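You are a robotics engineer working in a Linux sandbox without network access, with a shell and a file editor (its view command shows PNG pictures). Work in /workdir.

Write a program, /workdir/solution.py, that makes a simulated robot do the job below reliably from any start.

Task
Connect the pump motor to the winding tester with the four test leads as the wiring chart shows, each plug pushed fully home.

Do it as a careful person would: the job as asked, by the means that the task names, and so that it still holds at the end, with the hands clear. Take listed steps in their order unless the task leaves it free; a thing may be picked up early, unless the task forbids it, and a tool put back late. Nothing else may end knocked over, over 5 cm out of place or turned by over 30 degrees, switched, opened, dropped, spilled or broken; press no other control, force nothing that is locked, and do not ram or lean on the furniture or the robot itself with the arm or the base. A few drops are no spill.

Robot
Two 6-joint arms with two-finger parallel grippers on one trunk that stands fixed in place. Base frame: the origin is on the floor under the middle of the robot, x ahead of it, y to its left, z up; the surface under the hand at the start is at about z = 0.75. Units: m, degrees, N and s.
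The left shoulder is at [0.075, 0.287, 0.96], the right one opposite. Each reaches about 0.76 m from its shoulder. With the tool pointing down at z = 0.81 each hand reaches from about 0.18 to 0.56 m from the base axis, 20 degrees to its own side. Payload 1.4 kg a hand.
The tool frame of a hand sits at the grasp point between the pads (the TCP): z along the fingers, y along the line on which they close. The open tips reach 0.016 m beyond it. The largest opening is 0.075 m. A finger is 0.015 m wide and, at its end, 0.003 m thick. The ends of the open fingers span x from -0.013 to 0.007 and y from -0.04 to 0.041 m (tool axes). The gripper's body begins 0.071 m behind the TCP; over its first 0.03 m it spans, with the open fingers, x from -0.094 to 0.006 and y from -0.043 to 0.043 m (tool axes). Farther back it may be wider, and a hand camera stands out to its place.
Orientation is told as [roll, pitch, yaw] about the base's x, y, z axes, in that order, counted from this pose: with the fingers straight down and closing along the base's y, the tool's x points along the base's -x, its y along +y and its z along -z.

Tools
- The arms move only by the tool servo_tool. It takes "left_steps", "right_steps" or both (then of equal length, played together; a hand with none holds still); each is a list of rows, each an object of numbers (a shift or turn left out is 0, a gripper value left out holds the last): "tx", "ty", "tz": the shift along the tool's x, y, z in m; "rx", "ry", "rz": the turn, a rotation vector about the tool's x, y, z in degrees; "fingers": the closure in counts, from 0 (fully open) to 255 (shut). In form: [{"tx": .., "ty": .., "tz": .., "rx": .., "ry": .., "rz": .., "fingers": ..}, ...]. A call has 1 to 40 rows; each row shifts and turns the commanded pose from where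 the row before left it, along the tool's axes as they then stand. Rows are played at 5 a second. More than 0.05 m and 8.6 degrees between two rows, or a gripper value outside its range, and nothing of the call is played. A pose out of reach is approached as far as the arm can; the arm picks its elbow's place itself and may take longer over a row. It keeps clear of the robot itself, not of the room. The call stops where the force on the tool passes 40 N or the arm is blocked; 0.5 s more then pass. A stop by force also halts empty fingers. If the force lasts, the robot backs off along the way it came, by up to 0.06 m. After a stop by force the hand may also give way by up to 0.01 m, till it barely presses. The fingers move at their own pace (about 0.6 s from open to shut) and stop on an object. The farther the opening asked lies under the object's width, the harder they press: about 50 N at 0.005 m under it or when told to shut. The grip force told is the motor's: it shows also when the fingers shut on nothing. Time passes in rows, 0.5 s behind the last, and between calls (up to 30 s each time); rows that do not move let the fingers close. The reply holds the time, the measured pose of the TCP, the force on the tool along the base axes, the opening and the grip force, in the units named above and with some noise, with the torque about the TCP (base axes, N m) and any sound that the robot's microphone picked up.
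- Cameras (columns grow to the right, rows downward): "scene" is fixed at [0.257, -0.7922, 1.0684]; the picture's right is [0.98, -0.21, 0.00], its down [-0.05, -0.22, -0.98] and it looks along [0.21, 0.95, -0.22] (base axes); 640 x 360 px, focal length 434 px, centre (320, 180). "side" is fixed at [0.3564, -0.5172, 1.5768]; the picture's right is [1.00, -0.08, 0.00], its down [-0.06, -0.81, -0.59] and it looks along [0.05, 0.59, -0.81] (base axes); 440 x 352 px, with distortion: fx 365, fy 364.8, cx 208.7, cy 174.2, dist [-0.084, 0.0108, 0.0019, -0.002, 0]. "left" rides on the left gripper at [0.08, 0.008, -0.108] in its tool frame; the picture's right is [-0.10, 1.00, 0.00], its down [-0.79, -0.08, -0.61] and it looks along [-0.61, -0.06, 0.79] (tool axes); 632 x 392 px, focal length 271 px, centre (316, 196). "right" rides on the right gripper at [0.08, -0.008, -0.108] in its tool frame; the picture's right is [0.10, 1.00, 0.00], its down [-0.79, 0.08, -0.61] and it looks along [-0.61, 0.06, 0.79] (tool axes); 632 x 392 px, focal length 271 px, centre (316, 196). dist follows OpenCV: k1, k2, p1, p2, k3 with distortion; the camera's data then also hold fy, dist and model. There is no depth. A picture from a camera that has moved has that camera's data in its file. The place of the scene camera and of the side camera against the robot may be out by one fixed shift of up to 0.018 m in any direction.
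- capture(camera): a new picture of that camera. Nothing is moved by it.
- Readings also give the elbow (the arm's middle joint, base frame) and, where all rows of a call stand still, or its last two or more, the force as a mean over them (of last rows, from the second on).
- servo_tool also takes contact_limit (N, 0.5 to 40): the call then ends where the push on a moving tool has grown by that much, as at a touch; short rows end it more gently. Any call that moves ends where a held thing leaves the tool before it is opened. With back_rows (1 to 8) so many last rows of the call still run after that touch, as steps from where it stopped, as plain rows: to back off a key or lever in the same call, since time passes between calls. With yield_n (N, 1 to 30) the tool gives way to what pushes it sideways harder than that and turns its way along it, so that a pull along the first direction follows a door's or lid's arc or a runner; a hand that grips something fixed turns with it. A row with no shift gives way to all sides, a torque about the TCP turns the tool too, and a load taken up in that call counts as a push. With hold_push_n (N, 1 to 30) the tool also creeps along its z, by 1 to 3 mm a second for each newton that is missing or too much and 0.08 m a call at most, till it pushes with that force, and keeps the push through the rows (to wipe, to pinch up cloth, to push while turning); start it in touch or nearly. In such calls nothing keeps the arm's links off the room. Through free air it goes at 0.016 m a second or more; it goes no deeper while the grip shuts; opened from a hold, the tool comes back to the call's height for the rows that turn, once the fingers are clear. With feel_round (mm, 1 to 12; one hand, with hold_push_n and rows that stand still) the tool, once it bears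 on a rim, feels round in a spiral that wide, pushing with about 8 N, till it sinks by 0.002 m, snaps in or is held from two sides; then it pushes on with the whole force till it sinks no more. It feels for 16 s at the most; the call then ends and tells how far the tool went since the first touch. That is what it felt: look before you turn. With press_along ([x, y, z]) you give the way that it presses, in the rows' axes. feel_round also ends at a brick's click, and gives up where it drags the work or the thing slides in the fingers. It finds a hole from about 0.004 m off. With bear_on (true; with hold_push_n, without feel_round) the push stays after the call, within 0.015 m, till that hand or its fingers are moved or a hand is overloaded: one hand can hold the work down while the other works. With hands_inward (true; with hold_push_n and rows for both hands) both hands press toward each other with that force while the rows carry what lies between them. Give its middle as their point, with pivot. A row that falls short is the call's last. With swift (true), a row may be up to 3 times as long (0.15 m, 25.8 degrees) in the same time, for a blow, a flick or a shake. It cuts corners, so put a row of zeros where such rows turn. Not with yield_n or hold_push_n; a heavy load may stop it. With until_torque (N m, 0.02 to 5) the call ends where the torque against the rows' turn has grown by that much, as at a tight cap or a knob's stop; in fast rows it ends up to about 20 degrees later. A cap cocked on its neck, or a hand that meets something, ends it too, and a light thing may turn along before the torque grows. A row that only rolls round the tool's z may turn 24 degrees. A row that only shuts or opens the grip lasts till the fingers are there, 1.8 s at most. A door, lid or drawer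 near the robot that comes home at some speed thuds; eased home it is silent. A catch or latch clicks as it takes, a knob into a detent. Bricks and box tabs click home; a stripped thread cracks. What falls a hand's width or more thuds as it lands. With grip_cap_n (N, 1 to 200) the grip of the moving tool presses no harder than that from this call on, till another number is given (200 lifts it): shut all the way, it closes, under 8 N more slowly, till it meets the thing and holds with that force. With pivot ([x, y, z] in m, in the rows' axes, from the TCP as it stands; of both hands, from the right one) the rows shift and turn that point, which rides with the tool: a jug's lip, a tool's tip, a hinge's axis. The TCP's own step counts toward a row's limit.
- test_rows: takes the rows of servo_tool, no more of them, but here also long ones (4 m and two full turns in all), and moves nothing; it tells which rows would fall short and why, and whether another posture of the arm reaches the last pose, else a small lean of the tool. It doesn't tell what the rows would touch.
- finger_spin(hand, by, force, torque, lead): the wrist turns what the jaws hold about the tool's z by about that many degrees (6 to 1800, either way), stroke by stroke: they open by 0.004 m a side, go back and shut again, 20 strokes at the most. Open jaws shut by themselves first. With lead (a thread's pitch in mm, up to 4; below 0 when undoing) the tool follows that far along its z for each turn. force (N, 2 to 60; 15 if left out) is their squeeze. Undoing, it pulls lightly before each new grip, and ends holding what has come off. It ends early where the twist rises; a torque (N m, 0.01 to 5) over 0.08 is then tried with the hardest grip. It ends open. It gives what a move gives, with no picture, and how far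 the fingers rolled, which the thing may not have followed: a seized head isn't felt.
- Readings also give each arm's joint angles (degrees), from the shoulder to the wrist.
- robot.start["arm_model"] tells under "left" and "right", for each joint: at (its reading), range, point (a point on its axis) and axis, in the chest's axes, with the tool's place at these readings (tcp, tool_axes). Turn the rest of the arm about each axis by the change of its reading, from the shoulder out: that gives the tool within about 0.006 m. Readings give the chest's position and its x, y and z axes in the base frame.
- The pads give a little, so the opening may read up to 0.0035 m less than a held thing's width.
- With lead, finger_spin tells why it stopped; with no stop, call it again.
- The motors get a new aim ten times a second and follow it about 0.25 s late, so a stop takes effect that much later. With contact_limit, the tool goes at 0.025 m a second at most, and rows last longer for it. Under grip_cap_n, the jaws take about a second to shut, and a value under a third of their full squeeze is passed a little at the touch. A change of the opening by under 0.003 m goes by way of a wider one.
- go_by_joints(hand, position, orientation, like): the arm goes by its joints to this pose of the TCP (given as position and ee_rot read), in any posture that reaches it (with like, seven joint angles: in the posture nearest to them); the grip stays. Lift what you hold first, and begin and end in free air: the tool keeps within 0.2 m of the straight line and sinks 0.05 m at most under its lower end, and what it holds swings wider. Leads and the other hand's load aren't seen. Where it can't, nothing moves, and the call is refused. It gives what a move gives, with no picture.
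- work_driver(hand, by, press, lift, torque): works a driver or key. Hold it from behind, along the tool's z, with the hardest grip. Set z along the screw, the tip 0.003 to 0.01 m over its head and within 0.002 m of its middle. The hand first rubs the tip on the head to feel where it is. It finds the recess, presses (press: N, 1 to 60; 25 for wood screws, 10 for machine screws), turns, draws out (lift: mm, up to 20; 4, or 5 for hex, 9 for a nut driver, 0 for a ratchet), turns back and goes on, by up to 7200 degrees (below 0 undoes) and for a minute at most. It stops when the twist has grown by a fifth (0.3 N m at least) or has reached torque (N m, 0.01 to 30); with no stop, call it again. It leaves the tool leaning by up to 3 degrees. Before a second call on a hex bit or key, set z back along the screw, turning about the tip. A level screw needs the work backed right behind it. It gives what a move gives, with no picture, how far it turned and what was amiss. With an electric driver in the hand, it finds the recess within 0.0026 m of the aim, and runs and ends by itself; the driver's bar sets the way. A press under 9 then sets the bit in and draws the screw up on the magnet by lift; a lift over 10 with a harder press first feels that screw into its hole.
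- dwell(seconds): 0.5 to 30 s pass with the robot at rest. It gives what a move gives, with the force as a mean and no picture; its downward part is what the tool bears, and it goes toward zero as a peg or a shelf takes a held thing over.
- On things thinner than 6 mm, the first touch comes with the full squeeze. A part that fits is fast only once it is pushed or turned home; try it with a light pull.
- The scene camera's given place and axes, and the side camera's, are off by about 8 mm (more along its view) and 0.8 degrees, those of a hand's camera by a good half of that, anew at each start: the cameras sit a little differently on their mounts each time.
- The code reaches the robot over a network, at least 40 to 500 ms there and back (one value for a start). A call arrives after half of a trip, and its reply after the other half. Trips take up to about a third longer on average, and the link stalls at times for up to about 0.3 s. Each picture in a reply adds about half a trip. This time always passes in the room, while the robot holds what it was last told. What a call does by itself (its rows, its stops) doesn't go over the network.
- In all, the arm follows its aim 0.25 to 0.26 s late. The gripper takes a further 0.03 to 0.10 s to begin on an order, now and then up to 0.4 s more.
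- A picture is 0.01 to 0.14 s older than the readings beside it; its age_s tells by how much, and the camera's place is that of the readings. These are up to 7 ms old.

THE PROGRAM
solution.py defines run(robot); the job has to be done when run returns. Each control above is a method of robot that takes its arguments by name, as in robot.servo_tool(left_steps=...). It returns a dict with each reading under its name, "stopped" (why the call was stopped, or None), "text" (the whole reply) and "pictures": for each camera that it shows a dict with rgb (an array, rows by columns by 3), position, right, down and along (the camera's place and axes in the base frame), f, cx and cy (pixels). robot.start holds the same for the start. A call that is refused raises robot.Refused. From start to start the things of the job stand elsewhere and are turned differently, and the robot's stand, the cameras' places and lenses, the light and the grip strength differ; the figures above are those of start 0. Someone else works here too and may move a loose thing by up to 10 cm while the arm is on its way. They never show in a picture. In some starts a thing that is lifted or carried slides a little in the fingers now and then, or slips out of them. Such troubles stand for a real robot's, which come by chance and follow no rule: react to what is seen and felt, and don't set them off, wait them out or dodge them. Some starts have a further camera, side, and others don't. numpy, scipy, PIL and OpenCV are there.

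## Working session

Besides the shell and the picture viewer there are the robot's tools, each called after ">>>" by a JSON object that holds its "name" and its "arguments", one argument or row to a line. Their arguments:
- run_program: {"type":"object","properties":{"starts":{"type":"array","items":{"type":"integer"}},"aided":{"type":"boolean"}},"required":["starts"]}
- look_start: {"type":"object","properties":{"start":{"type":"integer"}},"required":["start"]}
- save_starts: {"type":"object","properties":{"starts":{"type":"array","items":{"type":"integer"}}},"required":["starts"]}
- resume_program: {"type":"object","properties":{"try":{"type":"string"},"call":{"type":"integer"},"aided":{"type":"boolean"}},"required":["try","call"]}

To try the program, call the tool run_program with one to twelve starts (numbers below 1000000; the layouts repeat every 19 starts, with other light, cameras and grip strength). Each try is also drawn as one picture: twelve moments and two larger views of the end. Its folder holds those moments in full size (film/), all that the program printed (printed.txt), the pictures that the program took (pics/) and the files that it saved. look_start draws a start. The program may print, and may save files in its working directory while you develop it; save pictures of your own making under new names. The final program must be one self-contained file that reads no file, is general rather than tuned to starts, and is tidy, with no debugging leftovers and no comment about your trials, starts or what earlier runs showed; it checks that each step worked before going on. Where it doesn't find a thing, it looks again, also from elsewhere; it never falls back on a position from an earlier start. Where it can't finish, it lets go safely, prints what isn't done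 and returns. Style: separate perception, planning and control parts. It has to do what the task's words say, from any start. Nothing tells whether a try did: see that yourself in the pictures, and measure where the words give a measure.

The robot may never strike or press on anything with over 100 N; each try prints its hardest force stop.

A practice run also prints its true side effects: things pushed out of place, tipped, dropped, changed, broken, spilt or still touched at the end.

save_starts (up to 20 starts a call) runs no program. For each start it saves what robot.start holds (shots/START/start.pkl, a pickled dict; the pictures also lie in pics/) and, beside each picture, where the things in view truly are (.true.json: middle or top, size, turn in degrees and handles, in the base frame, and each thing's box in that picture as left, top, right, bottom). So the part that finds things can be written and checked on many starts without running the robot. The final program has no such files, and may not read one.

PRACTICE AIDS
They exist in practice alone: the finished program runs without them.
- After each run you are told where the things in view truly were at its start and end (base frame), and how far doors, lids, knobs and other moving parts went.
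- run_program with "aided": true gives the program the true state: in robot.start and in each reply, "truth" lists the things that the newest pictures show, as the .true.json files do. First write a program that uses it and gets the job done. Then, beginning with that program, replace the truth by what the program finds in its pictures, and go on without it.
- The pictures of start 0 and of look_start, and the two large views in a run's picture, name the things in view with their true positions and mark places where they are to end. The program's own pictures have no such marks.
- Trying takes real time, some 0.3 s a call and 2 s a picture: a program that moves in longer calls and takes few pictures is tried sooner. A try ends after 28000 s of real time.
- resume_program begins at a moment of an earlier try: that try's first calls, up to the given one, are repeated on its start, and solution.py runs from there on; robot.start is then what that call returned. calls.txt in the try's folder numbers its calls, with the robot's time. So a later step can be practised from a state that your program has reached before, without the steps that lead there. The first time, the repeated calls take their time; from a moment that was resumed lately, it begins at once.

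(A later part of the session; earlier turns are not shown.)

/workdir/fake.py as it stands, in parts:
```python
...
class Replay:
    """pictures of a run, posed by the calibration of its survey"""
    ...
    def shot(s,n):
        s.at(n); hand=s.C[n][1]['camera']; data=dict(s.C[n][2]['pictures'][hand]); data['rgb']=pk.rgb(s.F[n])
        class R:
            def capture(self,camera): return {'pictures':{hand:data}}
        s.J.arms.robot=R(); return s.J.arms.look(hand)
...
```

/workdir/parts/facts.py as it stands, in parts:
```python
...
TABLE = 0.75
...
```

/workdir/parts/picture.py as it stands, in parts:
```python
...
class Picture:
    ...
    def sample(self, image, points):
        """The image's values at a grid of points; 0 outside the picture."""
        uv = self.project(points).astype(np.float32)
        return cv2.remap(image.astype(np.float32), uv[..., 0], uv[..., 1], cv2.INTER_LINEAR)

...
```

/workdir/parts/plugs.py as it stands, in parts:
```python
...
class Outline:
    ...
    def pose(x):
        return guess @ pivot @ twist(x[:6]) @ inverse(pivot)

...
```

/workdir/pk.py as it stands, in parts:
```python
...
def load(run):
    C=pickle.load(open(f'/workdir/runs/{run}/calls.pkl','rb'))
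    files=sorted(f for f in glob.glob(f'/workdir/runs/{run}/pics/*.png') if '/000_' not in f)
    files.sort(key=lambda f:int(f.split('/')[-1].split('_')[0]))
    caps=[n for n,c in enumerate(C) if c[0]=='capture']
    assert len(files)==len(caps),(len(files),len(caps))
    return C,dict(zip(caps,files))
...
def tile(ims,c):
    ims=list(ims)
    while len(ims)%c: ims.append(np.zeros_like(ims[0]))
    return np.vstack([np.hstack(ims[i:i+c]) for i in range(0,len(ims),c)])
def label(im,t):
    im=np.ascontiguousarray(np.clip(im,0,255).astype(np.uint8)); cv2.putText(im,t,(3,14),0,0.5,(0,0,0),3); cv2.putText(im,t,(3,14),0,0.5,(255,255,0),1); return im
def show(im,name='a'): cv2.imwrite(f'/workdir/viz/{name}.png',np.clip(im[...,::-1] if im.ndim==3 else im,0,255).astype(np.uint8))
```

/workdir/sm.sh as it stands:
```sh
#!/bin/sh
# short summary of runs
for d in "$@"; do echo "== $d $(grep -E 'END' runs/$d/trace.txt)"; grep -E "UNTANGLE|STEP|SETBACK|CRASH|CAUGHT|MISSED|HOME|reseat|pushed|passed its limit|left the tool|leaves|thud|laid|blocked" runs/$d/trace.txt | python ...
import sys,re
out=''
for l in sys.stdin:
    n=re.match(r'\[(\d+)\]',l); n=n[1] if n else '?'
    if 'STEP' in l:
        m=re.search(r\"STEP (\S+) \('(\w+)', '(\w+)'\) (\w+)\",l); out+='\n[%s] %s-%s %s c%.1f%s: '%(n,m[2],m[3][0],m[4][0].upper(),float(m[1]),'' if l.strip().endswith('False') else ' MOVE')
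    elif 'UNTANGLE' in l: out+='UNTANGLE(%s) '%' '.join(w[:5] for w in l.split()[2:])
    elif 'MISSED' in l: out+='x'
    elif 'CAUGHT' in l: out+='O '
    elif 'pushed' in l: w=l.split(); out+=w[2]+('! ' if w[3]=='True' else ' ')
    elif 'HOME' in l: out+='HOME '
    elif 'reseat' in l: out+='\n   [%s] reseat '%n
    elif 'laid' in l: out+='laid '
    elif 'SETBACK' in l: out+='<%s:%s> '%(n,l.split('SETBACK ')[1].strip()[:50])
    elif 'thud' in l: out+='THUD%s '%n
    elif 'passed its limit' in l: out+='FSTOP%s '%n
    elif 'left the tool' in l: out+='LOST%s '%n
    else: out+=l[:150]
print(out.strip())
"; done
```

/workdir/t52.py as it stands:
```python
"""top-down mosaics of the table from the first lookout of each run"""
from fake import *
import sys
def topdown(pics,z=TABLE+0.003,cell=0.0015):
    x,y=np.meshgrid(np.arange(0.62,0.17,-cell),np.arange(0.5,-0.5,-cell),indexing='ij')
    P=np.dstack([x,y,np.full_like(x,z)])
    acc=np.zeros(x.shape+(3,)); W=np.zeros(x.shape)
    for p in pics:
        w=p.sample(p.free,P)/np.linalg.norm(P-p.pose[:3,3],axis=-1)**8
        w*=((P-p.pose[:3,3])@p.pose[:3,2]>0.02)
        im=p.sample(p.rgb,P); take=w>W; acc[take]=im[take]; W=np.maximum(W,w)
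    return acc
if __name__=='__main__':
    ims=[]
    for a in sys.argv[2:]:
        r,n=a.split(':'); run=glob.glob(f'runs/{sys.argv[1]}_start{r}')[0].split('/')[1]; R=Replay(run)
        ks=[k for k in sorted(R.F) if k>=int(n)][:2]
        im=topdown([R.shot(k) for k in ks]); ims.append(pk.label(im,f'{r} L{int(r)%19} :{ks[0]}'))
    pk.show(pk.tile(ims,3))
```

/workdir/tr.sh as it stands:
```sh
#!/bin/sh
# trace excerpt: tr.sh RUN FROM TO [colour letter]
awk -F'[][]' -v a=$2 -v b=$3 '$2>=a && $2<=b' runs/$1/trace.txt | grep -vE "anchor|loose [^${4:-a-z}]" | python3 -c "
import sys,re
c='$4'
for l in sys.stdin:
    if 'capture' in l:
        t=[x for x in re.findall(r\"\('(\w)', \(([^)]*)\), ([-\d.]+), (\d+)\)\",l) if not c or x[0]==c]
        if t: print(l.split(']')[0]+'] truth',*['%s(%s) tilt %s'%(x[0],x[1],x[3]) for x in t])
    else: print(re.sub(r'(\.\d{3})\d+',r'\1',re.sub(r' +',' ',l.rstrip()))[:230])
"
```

View /workdir/viz/b.png

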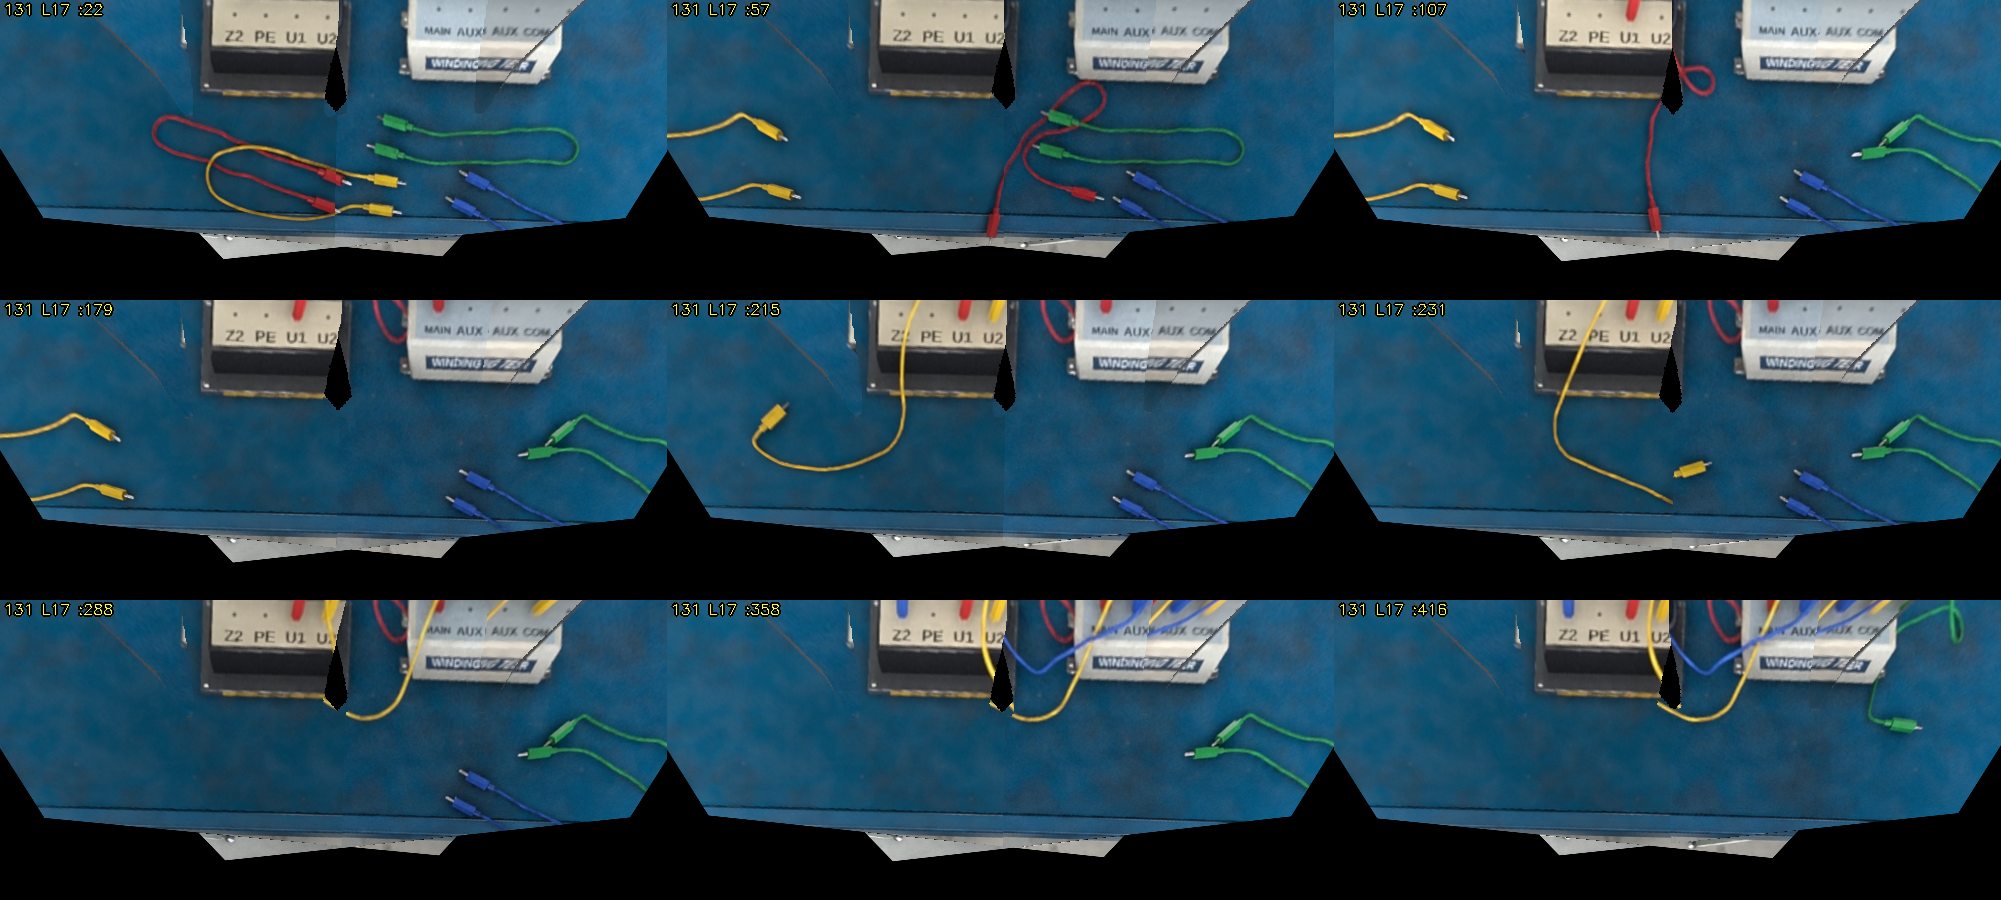

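View /workdir/viz/a.png

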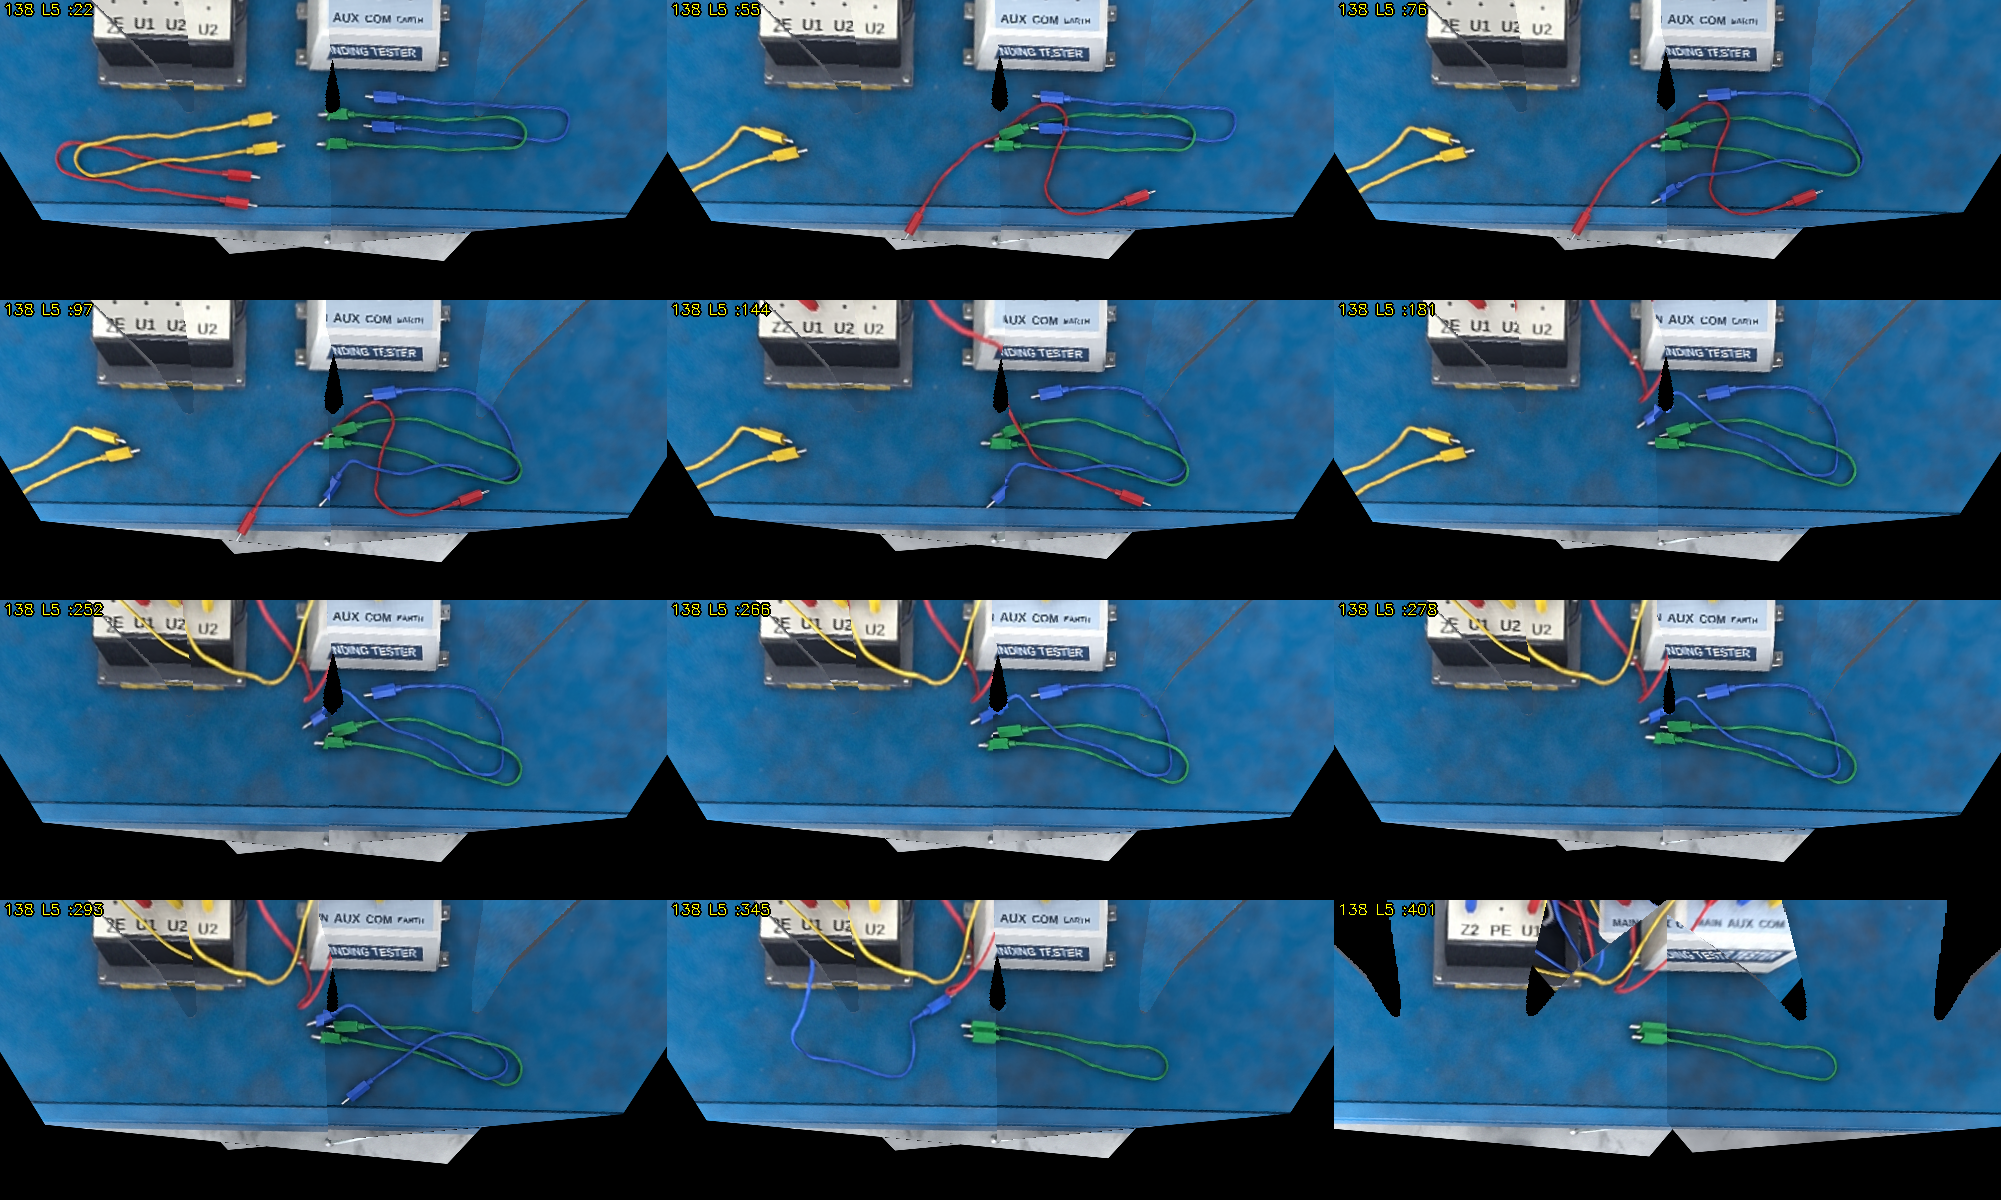

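```bash
cd /workdir && ls shots/6 shots/6/pics; cat t57.py | head -30; ls runs | grep -E "^01[2-6]" | tr '\n' ' '
```

```text
shots/6:
pics
start.pkl

shots/6/pics:
000_left.json
000_left.png
000_left.true.json
000_right.json
000_right.png
000_right.true.json
000_scene.json
000_scene.png
000_scene.true.json
000_side.json
000_side.png
000_side.true.json
from fake import *
import solution as S
os.chdir('/workdir')
S.DBG['log']=open('/dev/null','w')
for run in sorted(glob.glob('runs/01[234]_start*'),key=lambda r:int(r.split('start')[1])%19):
    run=run.split('/')[1]; R=Replay(run); J=R.J; ks=[k for k in sorted(R.F) if k>=22][:2]
    t=time.time(); lay=J.read_table([R.shot(k) for k in ks]); t=time.time()-t
    o=''
    for u,v in sorted(lay.covers):
        o+=f' {v[0]}>{u[0]}'
        if u in('red','blue'):
            outer='left' if lay.cables[v][:,1].mean()>0 else 'right'
            a,b=plan_grip(J.room,lay,outer,v,[]),plan_grip(J.room,lay,OTHER[outer],u,[])
            o+='(%s %s %s)'%(outer[0],a and round(a.cost,1),b and round(b.cost,1))
    c=plan_clearing(J.room,lay,ENDS[2:],[])
    if c: o+=' CLEAR %s %s %.1f %s->%s %d'%(c.end,c.hand,c.cost,plug_middle(c.plug)[:2].round(2),plug_middle(c.spot)[:2].round(2),wrap(azimuth(c.spot[:3,2])-azimuth(c.plug[:3,2])))
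    print(run[9:],'L%d'%(int(run[9:])%19),[len(p) for p in lay.plugs.values()],'%.1fs'%t,o)
012_start100 012_start101 012_start102 012_start103 012_start104 012_start105 012_start106 012_start107 012_start108 012_start109 012_start110 012_start111 013_start112 013_start113 013_start114 013_start115 013_start116 013_start117 013_start118 013_start119 013_start120 013_start121 013_start122 013_start123 014_start16 014_start5 014_start6 014_start8 015_start16 015_start5 015_start6 015_start8 016_start124 016_start125 016_start126 016_start128 016_start129 016_start130 016_start131 016_start138 016_start139 016_start140 016_start141 016_start142 
```

```bash
cd /workdir && cat > t58.py <<'E'
from t52 import *
def td(pics,cell=0.001):
    x,y=np.meshgrid(np.arange(0.52,0.24,-cell),np.arange(0.46,-0.46,-cell),indexing='ij')
    P=np.dstack([x,y,np.full_like(x,TABLE+0.003)])
    acc=np.zeros(x.shape+(3,)); W=np.zeros(x.shape)
    for p in pics:
        w=p.sample(p.free,P)/np.linalg.norm(P-p.pose[:3,3],axis=-1)**8
        w*=((P-p.pose[:3,3])@p.pose[:3,2]>0.02)
        im=p.sample(p.rgb,P); take=w>W; acc[take]=im[take]; W=np.maximum(W,w)
    return acc
ims=[]
for run in sys.argv[1:]:
    R=Replay(run); ks=[k for k in sorted(R.F) if k>=20][:2]
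    ims.append(pk.label(td([R.shot(k) for k in ks]),f"{run} L{int(run.split('start')[1])%19}"))
pk.show(pk.tile(ims,2))
E
python3 t58.py 016_start139 016_start141 016_start130 016_start138 016_start128 016_start131 016_start124 $(ls runs | grep -E "^01[23]_start(104|123|115)$" | head -3)
```

```text
(no output)
```

View /workdir/viz/a.png

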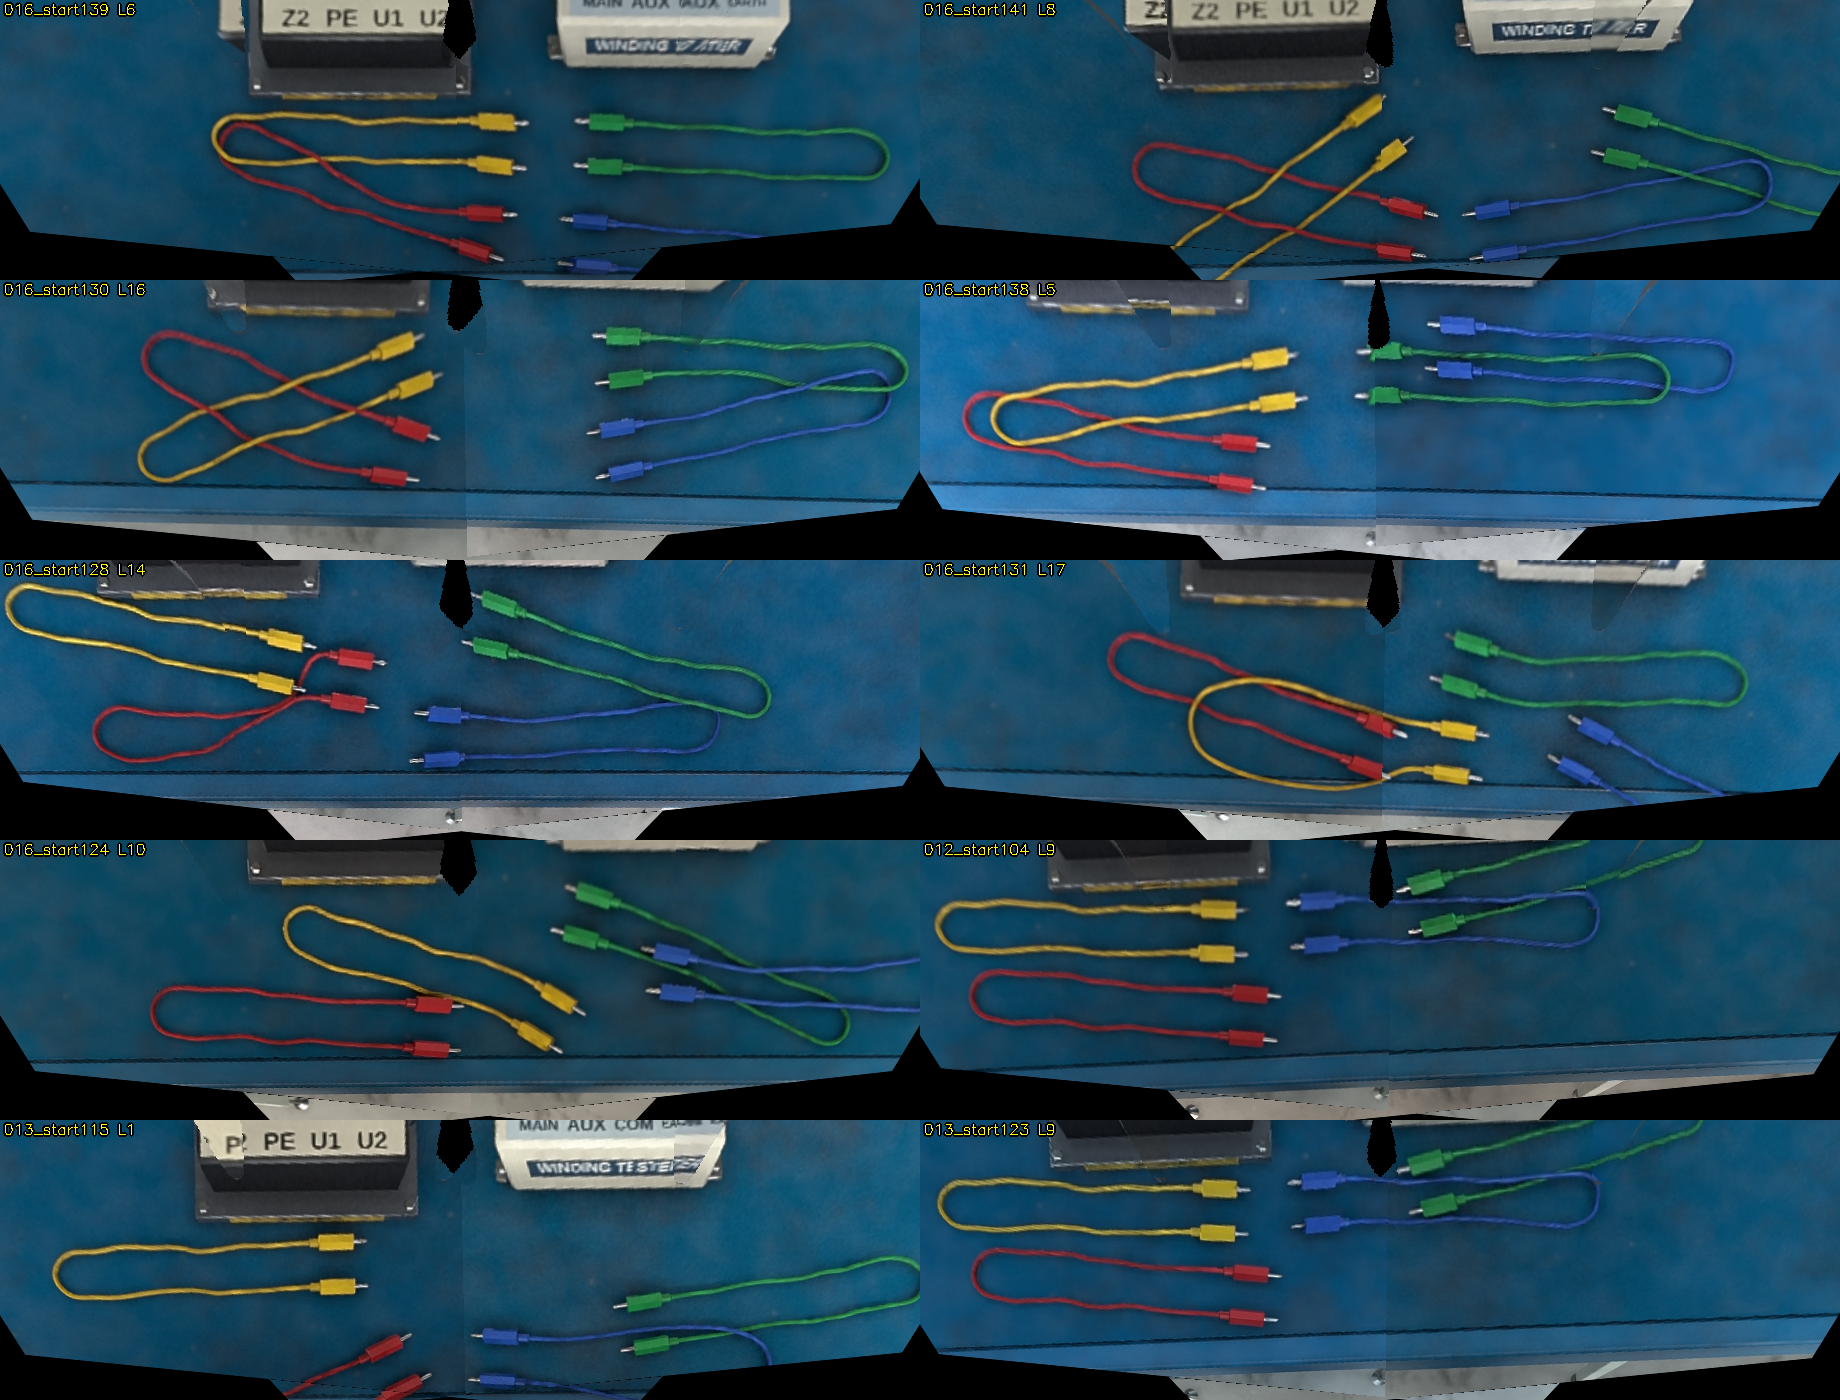

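```bash
cd /workdir && cat > ok.py <<'E'
"""true end state of runs: plugs that are not seated"""
import sys,glob,pickle,numpy as np
for run in sorted(sum((glob.glob(f'runs/{p}*') for p in sys.argv[1:]),[])):
    try: C=pickle.load(open(run+'/calls.pkl','rb'))
    except Exception as e: print(run,'no calls'); continue
    last={}
    for n,(name,k,r) in enumerate(C):
        for t in r.get('truth',[]):
            if t['name'].endswith('plug'): last.setdefault(t['name'],[]).append((n,t))
    bad=[]
    for name,ts in last.items():
        n=ts[-1][0]; cur=[t for m,t in ts if m==n]
        for t in cur:
            z=t['centre'][2]
            if t['tilt']>5 or not (0.8075<z<0.8095 or 0.8155<z<0.8175): bad.append((name[:3],n,t['centre'],t['tilt']))
    print(run[5:],'L%d'%(int(run.split('start')[1])%19),len(C),bad or 'ok',open(run+'/printed.txt').read().count('Not done') or '')
E
python3 ok.py 012 013 016; ./sm.sh 012_start101 012_start103 012_start111 013_start120 013_start122 | cut -c1-150
```

```text
012_start100 L5 129 [('blu', 128, [0.427, -0.063, 0.756], 90), ('blu', 128, [0.471, -0.064, 0.756], 90), ('yel', 128, [0.385, 0.105, 0.756], 90), ('gre', 128, [0.4, 0.008, 0.756], 90), ('gre', 128, [0.444, 0.008, 0.756], 90)] 
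012_start101 L6 210 [('red', 209, [0.511, 0.107, 0.806], 88), ('blu', 209, [0.265, -0.119, 0.756], 90), ('blu', 209, [0.309, -0.122, 0.756], 90), ('yel', 209, [0.416, -0.048, 0.756], 90), ('gre', 209, [0.363, -0.137, 0.756], 90), ('gre', 209, [0.407, -0.138, 0.756], 90)] 1
012_start102 L7 168 [('blu', 167, [0.323, -0.13, 0.756], 90), ('blu', 167, [0.366, -0.121, 0.756], 90), ('yel', 167, [0.398, 0.178, 0.756], 90), ('gre', 167, [0.44, 0.034, 0.756], 90), ('gre', 167, [0.48, 0.052, 0.756], 90)] 
012_start103 L8 375 [('red', 374, [0.502, 0.08, 0.811], 2), ('blu', 374, [0.262, -0.12, 0.756], 90), ('blu', 374, [0.306, -0.113, 0.756], 90), ('yel', 374, [0.423, 0.04, 0.776], 56), ('gre', 374, [0.357, -0.241, 0.757], 88), ('gre', 374, [0.399, -0.254, 0.756], 90)] 
012_start104 L9 222 [('blu', 221, [0.415, 0.05, 0.756], 90), ('blu', 221, [0.459, 0.052, 0.756], 90), ('yel', 221, [0.462, 0.134, 0.756], 90), ('gre', 221, [0.429, -0.067, 0.756], 90), ('gre', 221, [0.472, -0.056, 0.756], 90)] 
012_start105 L10 452 [('blu', 451, [0.371, -0.211, 0.757], 89), ('blu', 451, [0.41, -0.205, 0.757], 90), ('yel', 451, [0.361, -0.103, 0.756], 90), ('gre', 451, [0.427, -0.116, 0.756], 90), ('gre', 451, [0.469, -0.129, 0.756], 90)] 
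012_start106 L11 136 [('blu', 135, [0.315, -0.025, 0.756], 90), ('blu', 135, [0.359, -0.029, 0.756], 90), ('yel', 135, [0.45, 0.112, 0.756], 90), ('gre', 135, [0.436, -0.033, 0.756], 90), ('gre', 135, [0.473, -0.009, 0.756], 90)] 
012_start107 L12 358 [('blu', 357, [0.315, -0.066, 0.756], 90), ('blu', 357, [0.352, -0.09, 0.756], 90), ('yel', 357, [0.57, 0.197, 0.822], 3), ('yel', 357, [0.327, 0.109, 0.756], 90), ('gre', 357, [0.432, 0.079, 0.756], 90), ('gre', 357, [0.47, 0.101, 0.756], 90)] 1
012_start108 L13 162 [('red', 161, [0.547, 0.027, 0.808], 70), ('red', 161, [0.567, -0.019, 0.806], 79), ('blu', 161, [0.315, -0.125, 0.756], 90), ('blu', 161, [0.357, -0.112, 0.756], 90), ('yel', 161, [0.439, -0.047, 0.757], 90), ('gre', 161, [0.419, -0.257, 0.757], 89), ('gre', 161, [0.461, -0.25, 0.756], 90)] 1
012_start109 L14 176 [('blu', 175, [0.319, 0.027, 0.756], 90), ('blu', 175, [0.364, 0.022, 0.756], 90), ('yel', 175, [0.464, 0.168, 0.759], 70), ('gre', 175, [0.431, -0.026, 0.756], 90), ('gre', 175, [0.475, -0.034, 0.756], 90)] 
012_start110 L15 189 [('blu', 188, [0.325, -0.096, 0.756], 90), ('blu', 188, [0.369, -0.102, 0.756], 90), ('yel', 188, [0.402, 0.143, 0.756], 90), ('gre', 188, [0.421, -0.065, 0.756], 90), ('gre', 188, [0.461, -0.047, 0.756], 90)] 
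012_start111 L16 181 [('blu', 180, [0.328, -0.154, 0.756], 90), ('blu', 180, [0.371, -0.144, 0.756], 90), ('yel', 180, [0.477, 0.034, 0.757], 90), ('gre', 180, [0.42, -0.151, 0.756], 90), ('gre', 180, [0.464, -0.148, 0.756], 90)] 
013_start112 L17 346 ok 
013_start113 L18 357 ok 
013_start114 L0 344 ok 
013_start115 L1 312 ok 
013_start116 L2 332 ok 
013_start117 L3 384 ok 
013_start118 L4 365 ok 
013_start119 L5 416 [('yel', 415, [0.552, 0.19, 0.811], 1), ('gre', 415, [0.463, 0.176, 0.77], 33)] 1
013_start120 L6 667 ok 
013_start121 L7 385 [('gre', 384, [0.48, 0.052, 0.756], 90)] 1
013_start122 L8 575 ok 
013_start123 L9 393 ok 
016_start124 L10 337 [('yel', 336, [0.484, -0.077, 0.76], 72)] 1
016_start125 L11 358 ok 
016_start126 L12 356 ok 
016_start128 L14 590 ok 
016_start129 L15 421 ok 
016_start130 L16 411 ok 
016_start131 L17 538 [('gre', 537, [0.552, 0.12, 0.811], 1)] 1
016_start138 L5 606 [('gre', 605, [0.411, 0.04, 0.756], 90), ('gre', 605, [0.426, 0.042, 0.756], 90)] 2
016_start139 L6 417 [('blu', 416, [0.509, -0.18, 0.818], 1), ('yel', 416, [0.509, -0.22, 0.819], 1)] 
016_start140 L7 531 [('red', 530, [0.565, 0.134, 0.807], 81), ('blu', 530, [0.552, 0.26, 0.811], 1)] 1
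016_start141 L8 653 ok 
016_start142 L9 359 ok 
== 012_start101 [209] END 778.9806 59.6505
[23] red-m R c1.6: O 10 17 23 28 <55:the plug is not home> 
   [61] reseat <61:the plug is out of its socket> 
[66] yellow-m L c0.5: xxO 10 17 23! HOME 
[124] red-m L c0.5: <130:a finger came down on something> 
[141] red-t L c1.0: <147:a finger came down on something> 
[158] red-t L c4.0: O 10 17 23! HOME
== 012_start103 [374] END 1735.2627 74.5622
[23] red-m L c0.9: <30:a finger came down on something> 
[35] red-m L c1.9: <42:a finger came down on something> 
[47] red-t L c0.8: <54:a finger came down on something> 
[59] red-t L c1.3: <65:a finger came down on something> 
[70] yellow-m R c0.0: <76:a finger came down on something> 
[81] yellow-m R c1.0: <86:a finger came down on something> 
[91] red-m R c2.8: <105:the plug sits badly in the fingers> laid 
[114] red-m R c2.0: <129:the plug sits badly in the fingers> laid 
[138] red-t R c2.2: <143:a finger came down on something> 
[148] red-t R c3.7: <153:a finger came down on something> 
[158] yellow-m L c6.4: O 10 17 23! HOME 
[195] red-m R c2.0: xxxxxxO 10 17 23 28 HOME 
[282] red-t L c5.0: <287:a finger came down on something> 
[292] red-t L c6.0: <297:a finger came down on something> 
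[302] red-t L c6.0: <307:a finger came down on something> 
[312] red-t R c4.1 MOVE: laid 
[327] red-t R c3.5 MOVE: laid 
[343] red-t R c3.3: O 10 17! HOME
== 012_start111 [180] END 818.0594 33.1597
[23] red-m L c0.0: xxxO 10 17! HOME 
[82] red-t L c3.0: O 10 17! HOME 
[118] yellow-m L c6.9 MOVE: <124:a finger came down on something> 
[129] yellow-m L c7.9 MOVE: <137:the hand fell short> laid 
[145] yellow-m L c0.0: O 10 17 23! HOME
== 013_start120 [666] END 2533.4513 144.6421
[23] red-m L c3.2: 11 x11 O 17 23! HOME 
[70] red-t L c1.5: 11 O 17! HOME 
[106] yellow-m R c4.6: <122:the plug has slid in the fingers> laid 
[131] yellow-m R c1.4: <139:the grip is not on the plug> 
[144] yellow-m R c3.4: <151:the grip is not on the plug> 
[156] yellow-t R c5.3: 11 x11 x11 x11 x11 x11 x11 x11 x11 x<263:the pin does not find its hole> laid 
[272] yellow-t R c1.0: 11 x11 O 17 23 [306]   servo ['right'] 3  t 430.6 [([0.4941, -0.2173, 0.8432], [-5.6, -1.6, 8.5], 0.0137)] stopped in row 3 (ri
   [321] reseat 11 17! HOME 
[339] blue-t R c0.0: 11 O 17! HOME 
[375] blue-m R c0.0: 11 O 17! HOME 
[410] green-t R c0.0: 11 x11 O 17! HOME 
[456] green-m R c0.0: 11 O 17! HOME 
[490] yellow-m R c7.2: 11 x11 x11 x11 x11 x<558:the plug has slid in the fingers> laid 
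[568] yellow-m R c6.8 MOVE: laid 
[584] yellow-m L c5.0 MOVE: <587:the plug has been moved> 
[591] yellow-m R c10.3 MOVE: <594:a pose is out of reach> 
[598] yellow-m L c11.9 MOVE: laid 
[615] yellow-m L c4.8: <622:the grip is not on the plug> 
[627] yellow-m L c6.6: 11 O 17 23 28! HOME
== 013_start122 [574] END 2558.8479 176.9943
[23] red-m L c0.9: 11 x11 O 17 23 28 <69:the plug has not snapped home> 
   [75] reseat 11! 17 23 FSTOP82 28 HOME 
[94] red-t L c2.9: 11 O 17! HOME 
[131] yellow-m L c4.8: <134:the plug is not where it was> 
[138] yellow-m L c6.8: <141:the plug is not where it was> 
[145] yellow-m L c7.3 MOVE: laid 
[162] yellow-t R c3.0: 11 x11 x11 x11 O 17! HOME 
[226] blue-t R c0.0: 11 O 17! HOME 
[261] blue-m R c0.1: 11 O 17! HOME 
[296] green-t R c0.0: 11 O 17! HOME 
[331] green-m R c2.2: 11 O 17! HOME 
[378] yellow-m R c5.2: 11 x11 x<418:the plug has slid in the fingers> <420:the hand fell short> laid 
[428] yellow-m R c8.4 MOVE: laid 
[450] yellow-m L c10.1 MOVE: <453:the plug has been moved> 
[457] yellow-m R c11.4 MOVE: <460:the plug has been moved> 
[470] yellow-m L c14.2 MOVE: <473:the plug has been moved> 
[483] yellow-m R c15.4 MOVE: <486:the plug has been moved> 
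[496] yellow-m L c18.1 MOVE: <499:the plug is not where it was> 
[503] yellow-m R c19.5 MOVE: <506:the plug has been moved> 
[510] yellow-m L c22.2 MOVE: <520:the hand fell short> <521:the hand fell short> laid 
[531] yellow-m L c2.4: 11 O 17 23! HOME
```

```bash
cd /workdir && ./tr.sh 016_start139 196 216 b | cut -c1-220; python3 - <<'E'
import pickle,glob,collections
cnt=collections.Counter()
for run in sorted(glob.glob('/workdir/runs/01[36]_*')):
    C=pickle.load(open(run+'/calls.pkl','rb'))
    seq={}
    for n,(name,k,r) in enumerate(C):
        for t in r.get('truth',[]):
            if t['name'].endswith('plug') and t['tilt']<4 and t['centre'][2]<0.8205 and abs(t['centre'][0]-0.53)<0.035:
                key=(t['name'][:3],round(t['centre'][1],2))
                s=seq.setdefault(key,[])
                if not s or s[-1][1]!=t['centre'][2]: s.append((n,t['centre'][2]))
    for k,s in seq.items():
        cnt[s[-1][1]]+=1
        if s[-1][1] not in (0.808,0.816) or len([x for x in s if x[1] in(0.808,0.809,0.816,0.817,0.818)])>1: print(run[-12:],k,s[-6:])
print(sorted(cnt.items()))
print([t for t in r.get('truth',[])][:3] or [t for t in C[300][2].get('truth',[])][:3])
E
```

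```text
[196] servo ['left'] 20 t 308.8 [([0.372, -0.066, 0.844], [-1.4, 1.9, -0.6], 0.002)]
[197] servo ['right'] 3 t 310.0 [([0.496, -0.176, 0.876], [-1.4, 1.1, 0.4], 0.013)]
[198] truth b(0.251, -0.122, 0.756) tilt 89 b(0.508, -0.179, 0.852) tilt 2
[199] truth b(0.509, -0.179, 0.852) tilt 2
[199] locate 0.013 tip [ 0.278 1.218 21.279] dir [ 0.012 -0.004 -0.999] seen [0.993 0.999 0.381 0.977] moved [0.123 0.440 1.303 4.418 0.805 0.981 ]
[199] hold [0.123 0.440 1.303] 0.977
[200] servo ['right'] 1 t 312.1 [([0.496, -0.177, 0.862], [-1.3, 0.3, 1.2], 0.013)]
[201] truth b(0.251, -0.122, 0.756) tilt 89 b(0.508, -0.18, 0.837) tilt 1
[202] truth b(0.508, -0.18, 0.836) tilt 1
[202] locate 0.013 tip [-0.781 0.194 6.163] dir [ 0.003 0.003 -1. ] seen [0.993 0.994 0.354 0.993] moved [-0.178 0.272 0.251 -0.420 0.275 0.851]
[202] hold [-0.055 0.712 1.554] 0.993
[203] servo ['right'] 1 t 314.4 [([0.496, -0.177, 0.858], [-1.2, 0.5, 0.6], 0.013)]
[203] ready [-0.5 0. ] [0.065 0.032 2.685]
[204] servo ['right'] 2 t 315.3 [([0.496, -0.178, 0.852], [-1.3, 0.8, 2.2], 0.013)]
[204] dipped [ 0.040 -0.506 -3.648]
[205] servo ['right'] 5 t 316.9 [([0.493, -0.176, 0.844], [5.8, 1.2, 3.9], 0.013)]
[205] pushed 11 False [-3.742 1.014 -7.783] [-0.023 0.905 0.428 ] [6.38, 1.19, 4.24]
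[206] truth b(0.508, -0.18, 0.823) tilt 1
[207] truth b(0.251, -0.122, 0.756) tilt 89
[207] locate 0.013 tip [-0.430 -0.110 -7.494] dir [ 0.021 0.002 -0.999] seen [0.989 0.993 0.358 0.982] moved [ 0.100 -0.031 0.022 1.352 3.074 0.939]
[207] CAUGHT [-0.430 -0.110 -7.494]
[208] servo ['right'] 3 t 319.1 [([0.489, -0.176, 0.834], [7.0, 0.9, 9.2], 0.013)] ['heard: snap']
[208] pushed 17 True [-3.502 0.234 -9.121] [-0.025 1.302 0.636] [6.81, 0.94, 9.09]
[209] servo ['right'] 7 t 321.1 [([0.496, -0.177, 0.842], [-0.4, 0.6, -1.8], 0.013)]
[209] eased [-0.040 0.154 -0.039] [1.34, 0.47, -2.35]
[210] truth b(0.251, -0.123, 0.756) tilt 89 b(0.509, -0.18, 0.818) tilt 1
[211] locate 0.013 tip [ -0.079 0.019 -12.218] dir [ 0.042 0.002 -0.999] seen [0.998 0.993 0.342 0.992] moved [-0.017 0.061 0.101 -1.834 1.668 1.547]
[212] servo ['right'] 1 t 323.1 [([0.496, -0.177, 0.842], [0.0, 0.4, 0.2], 0.023)]
[213] servo ['right'] 3 t 324.2 [([0.461, -0.177, 0.845], [1.6, 0.0, -0.9], 0.023)]
[214] servo ['right'] 4 t 325.6 [([0.422, -0.175, 0.887], [1.5, 0.4, -0.5], 0.023)]
[215] seat ('blue', 'tester') [-0.327 -0.389 -0.224] [-0.001 -0.006 -1. ] 1.0 0.970
[215] HOME ('blue', 'tester')
[216] servo ['right'] 9 t 328.5 [([0.294, -0.339, 0.997], [-0.3, 0.7, -0.1], 0.023)]
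013_start112 ('blu', -0.18) [(211, 0.817)]
013_start112 ('gre', -0.26) [(295, 0.817)]
013_start113 ('red', 0.13) [(43, 0.818), (44, 0.812), (47, 0.808)]
013_start113 ('blu', -0.13) [(188, 0.818), (189, 0.817)]
013_start114 ('yel', 0.14) [(115, 0.814), (118, 0.809)]
013_start114 ('blu', 0.26) [(234, 0.818), (235, 0.813), (238, 0.808)]
013_start115 ('blu', 0.21) [(222, 0.818), (223, 0.813), (226, 0.808)]
013_start116 ('red', 0.08) [(50, 0.82), (51, 0.815), (54, 0.809)]
013_start116 ('blu', -0.18) [(210, 0.818), (211, 0.816)]
013_start117 ('red', -0.09) [(102, 0.817)]
013_start117 ('gre', -0.21) [(312, 0.817)]
013_start118 ('gre', 0.07) [(353, 0.809)]
013_start119 ('yel', 0.19) [(137, 0.811)]
013_start119 ('blu', -0.03) [(199, 0.816), (313, 0.817), (315, 0.816), (318, 0.817)]
013_start119 ('blu', 0.31) [(246, 0.817), (247, 0.812), (250, 0.808), (317, 0.809)]
013_start120 ('blu', -0.18) [(363, 0.817), (364, 0.816)]
013_start120 ('yel', 0.04) [(655, 0.809)]
013_start121 ('red', 0.18) [(42, 0.814), (45, 0.809), (46, 0.808)]
013_start121 ('yel', 0.14) [(137, 0.82), (138, 0.818), (139, 0.814), (140, 0.812), (141, 0.808)]
013_start121 ('blu', 0.26) [(312, 0.817), (320, 0.82), (321, 0.813), (324, 0.808)]
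013_start122 ('red', 0.08) [(55, 0.817), (66, 0.813), (79, 0.809), (80, 0.808), (423, 0.809)]
013_start122 ('red', -0.14) [(119, 0.816), (423, 0.817)]
013_start123 ('red', 0.18) [(53, 0.819), (54, 0.816), (57, 0.813), (59, 0.809)]
013_start123 ('yel', 0.14) [(126, 0.82), (136, 0.818), (137, 0.813), (140, 0.808)]
016_start124 ('yel', 0.04) [(111, 0.818), (112, 0.814), (115, 0.808)]
016_start124 ('blu', 0.16) [(222, 0.819), (223, 0.815), (226, 0.809)]
016_start125 ('gre', 0.22) [(338, 0.818), (339, 0.814), (342, 0.808)]
016_start126 ('red', 0.23) [(59, 0.818), (60, 0.813), (63, 0.808)]
016_start126 ('yel', 0.19) [(130, 0.819), (131, 0.814), (134, 0.809)]
016_start126 ('blu', 0.31) [(250, 0.82), (254, 0.809), (255, 0.808), (258, 0.809)]
016_start128 ('red', 0.01) [(248, 0.817)]
016_start128 ('blu', 0.31) [(438, 0.819), (439, 0.815), (444, 0.809)]
016_start128 ('red', 0.23) [(560, 0.82), (562, 0.815), (570, 0.818), (571, 0.815), (574, 0.808)]
016_start129 ('blu', 0.26) [(295, 0.809)]
016_start129 ('gre', 0.22) [(397, 0.818), (398, 0.813), (401, 0.808)]
016_start130 ('blu', 0.21) [(318, 0.815), (321, 0.809)]
016_start130 ('gre', 0.17) [(399, 0.809)]
016_start131 ('red', -0.14) [(172, 0.817)]
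016_start131 ('yel', -0.22) [(281, 0.817)]
016_start131 ('blu', -0.18) [(311, 0.818), (312, 0.816)]
016_start131 ('gre', 0.12) [(462, 0.81), (464, 0.811), (483, 0.81), (487, 0.811), (505, 0.81), (509, 0.811)]
016_start138 ('red', 0.23) [(116, 0.819), (117, 0.816), (128, 0.817), (131, 0.813), (134, 0.808)]
016_start138 ('yel', 0.19) [(201, 0.818), (202, 0.814), (205, 0.808)]
016_start138 ('blu', -0.03) [(391, 0.817)]
016_start139 ('red', -0.14) [(64, 0.818), (65, 0.816)]
016_start139 ('blu', -0.18) [(208, 0.818)]
016_start139 ('yel', -0.22) [(385, 0.82), (399, 0.818), (401, 0.819)]
016_start140 ('blu', 0.26) [(274, 0.82), (285, 0.81), (286, 0.811)]
016_start140 ('gre', -0.16) [(317, 0.818), (498, 0.82), (501, 0.816)]
016_start140 ('gre', 0.22) [(376, 0.82), (386, 0.819), (387, 0.814), (448, 0.816), (449, 0.812), (452, 0.808)]
016_start141 ('blu', -0.18) [(232, 0.817), (233, 0.816)]
016_start142 ('red', 0.18) [(58, 0.818), (59, 0.813), (62, 0.808)]
016_start142 ('blu', 0.26) [(234, 0.818), (235, 0.813), (238, 0.808)]
[(0.808, 76), (0.809, 14), (0.811, 3), (0.816, 80), (0.817, 11), (0.818, 1), (0.819, 1)]
[{'name': 'red test lead', 'centre': [0.541, 0.094, 0.82], 'corners': [[0.552, 0.205, 0.831], [0.559, -0.04, 0.848], [0.56, -0.039, 0.862], [0.558, 0.207, 0.849]], 'top_z': 0.875}, {'name': 'red test plug', 'centre': [0.552, 0.18, 0.808], 'size': [0.015, 0.013, 0.048], 'yaw': 92.0, 'tilt': 1, 'foot_top_z': [0.784, 0.832]}, {'name': 'red test plug', 'centre': [0.559, -0.04, 0.816], 'size': [0.015, 0.013, 0.048], 'yaw': 92.0, 'tilt': 0, 'foot_top_z': [0.792, 0.84]}]
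```

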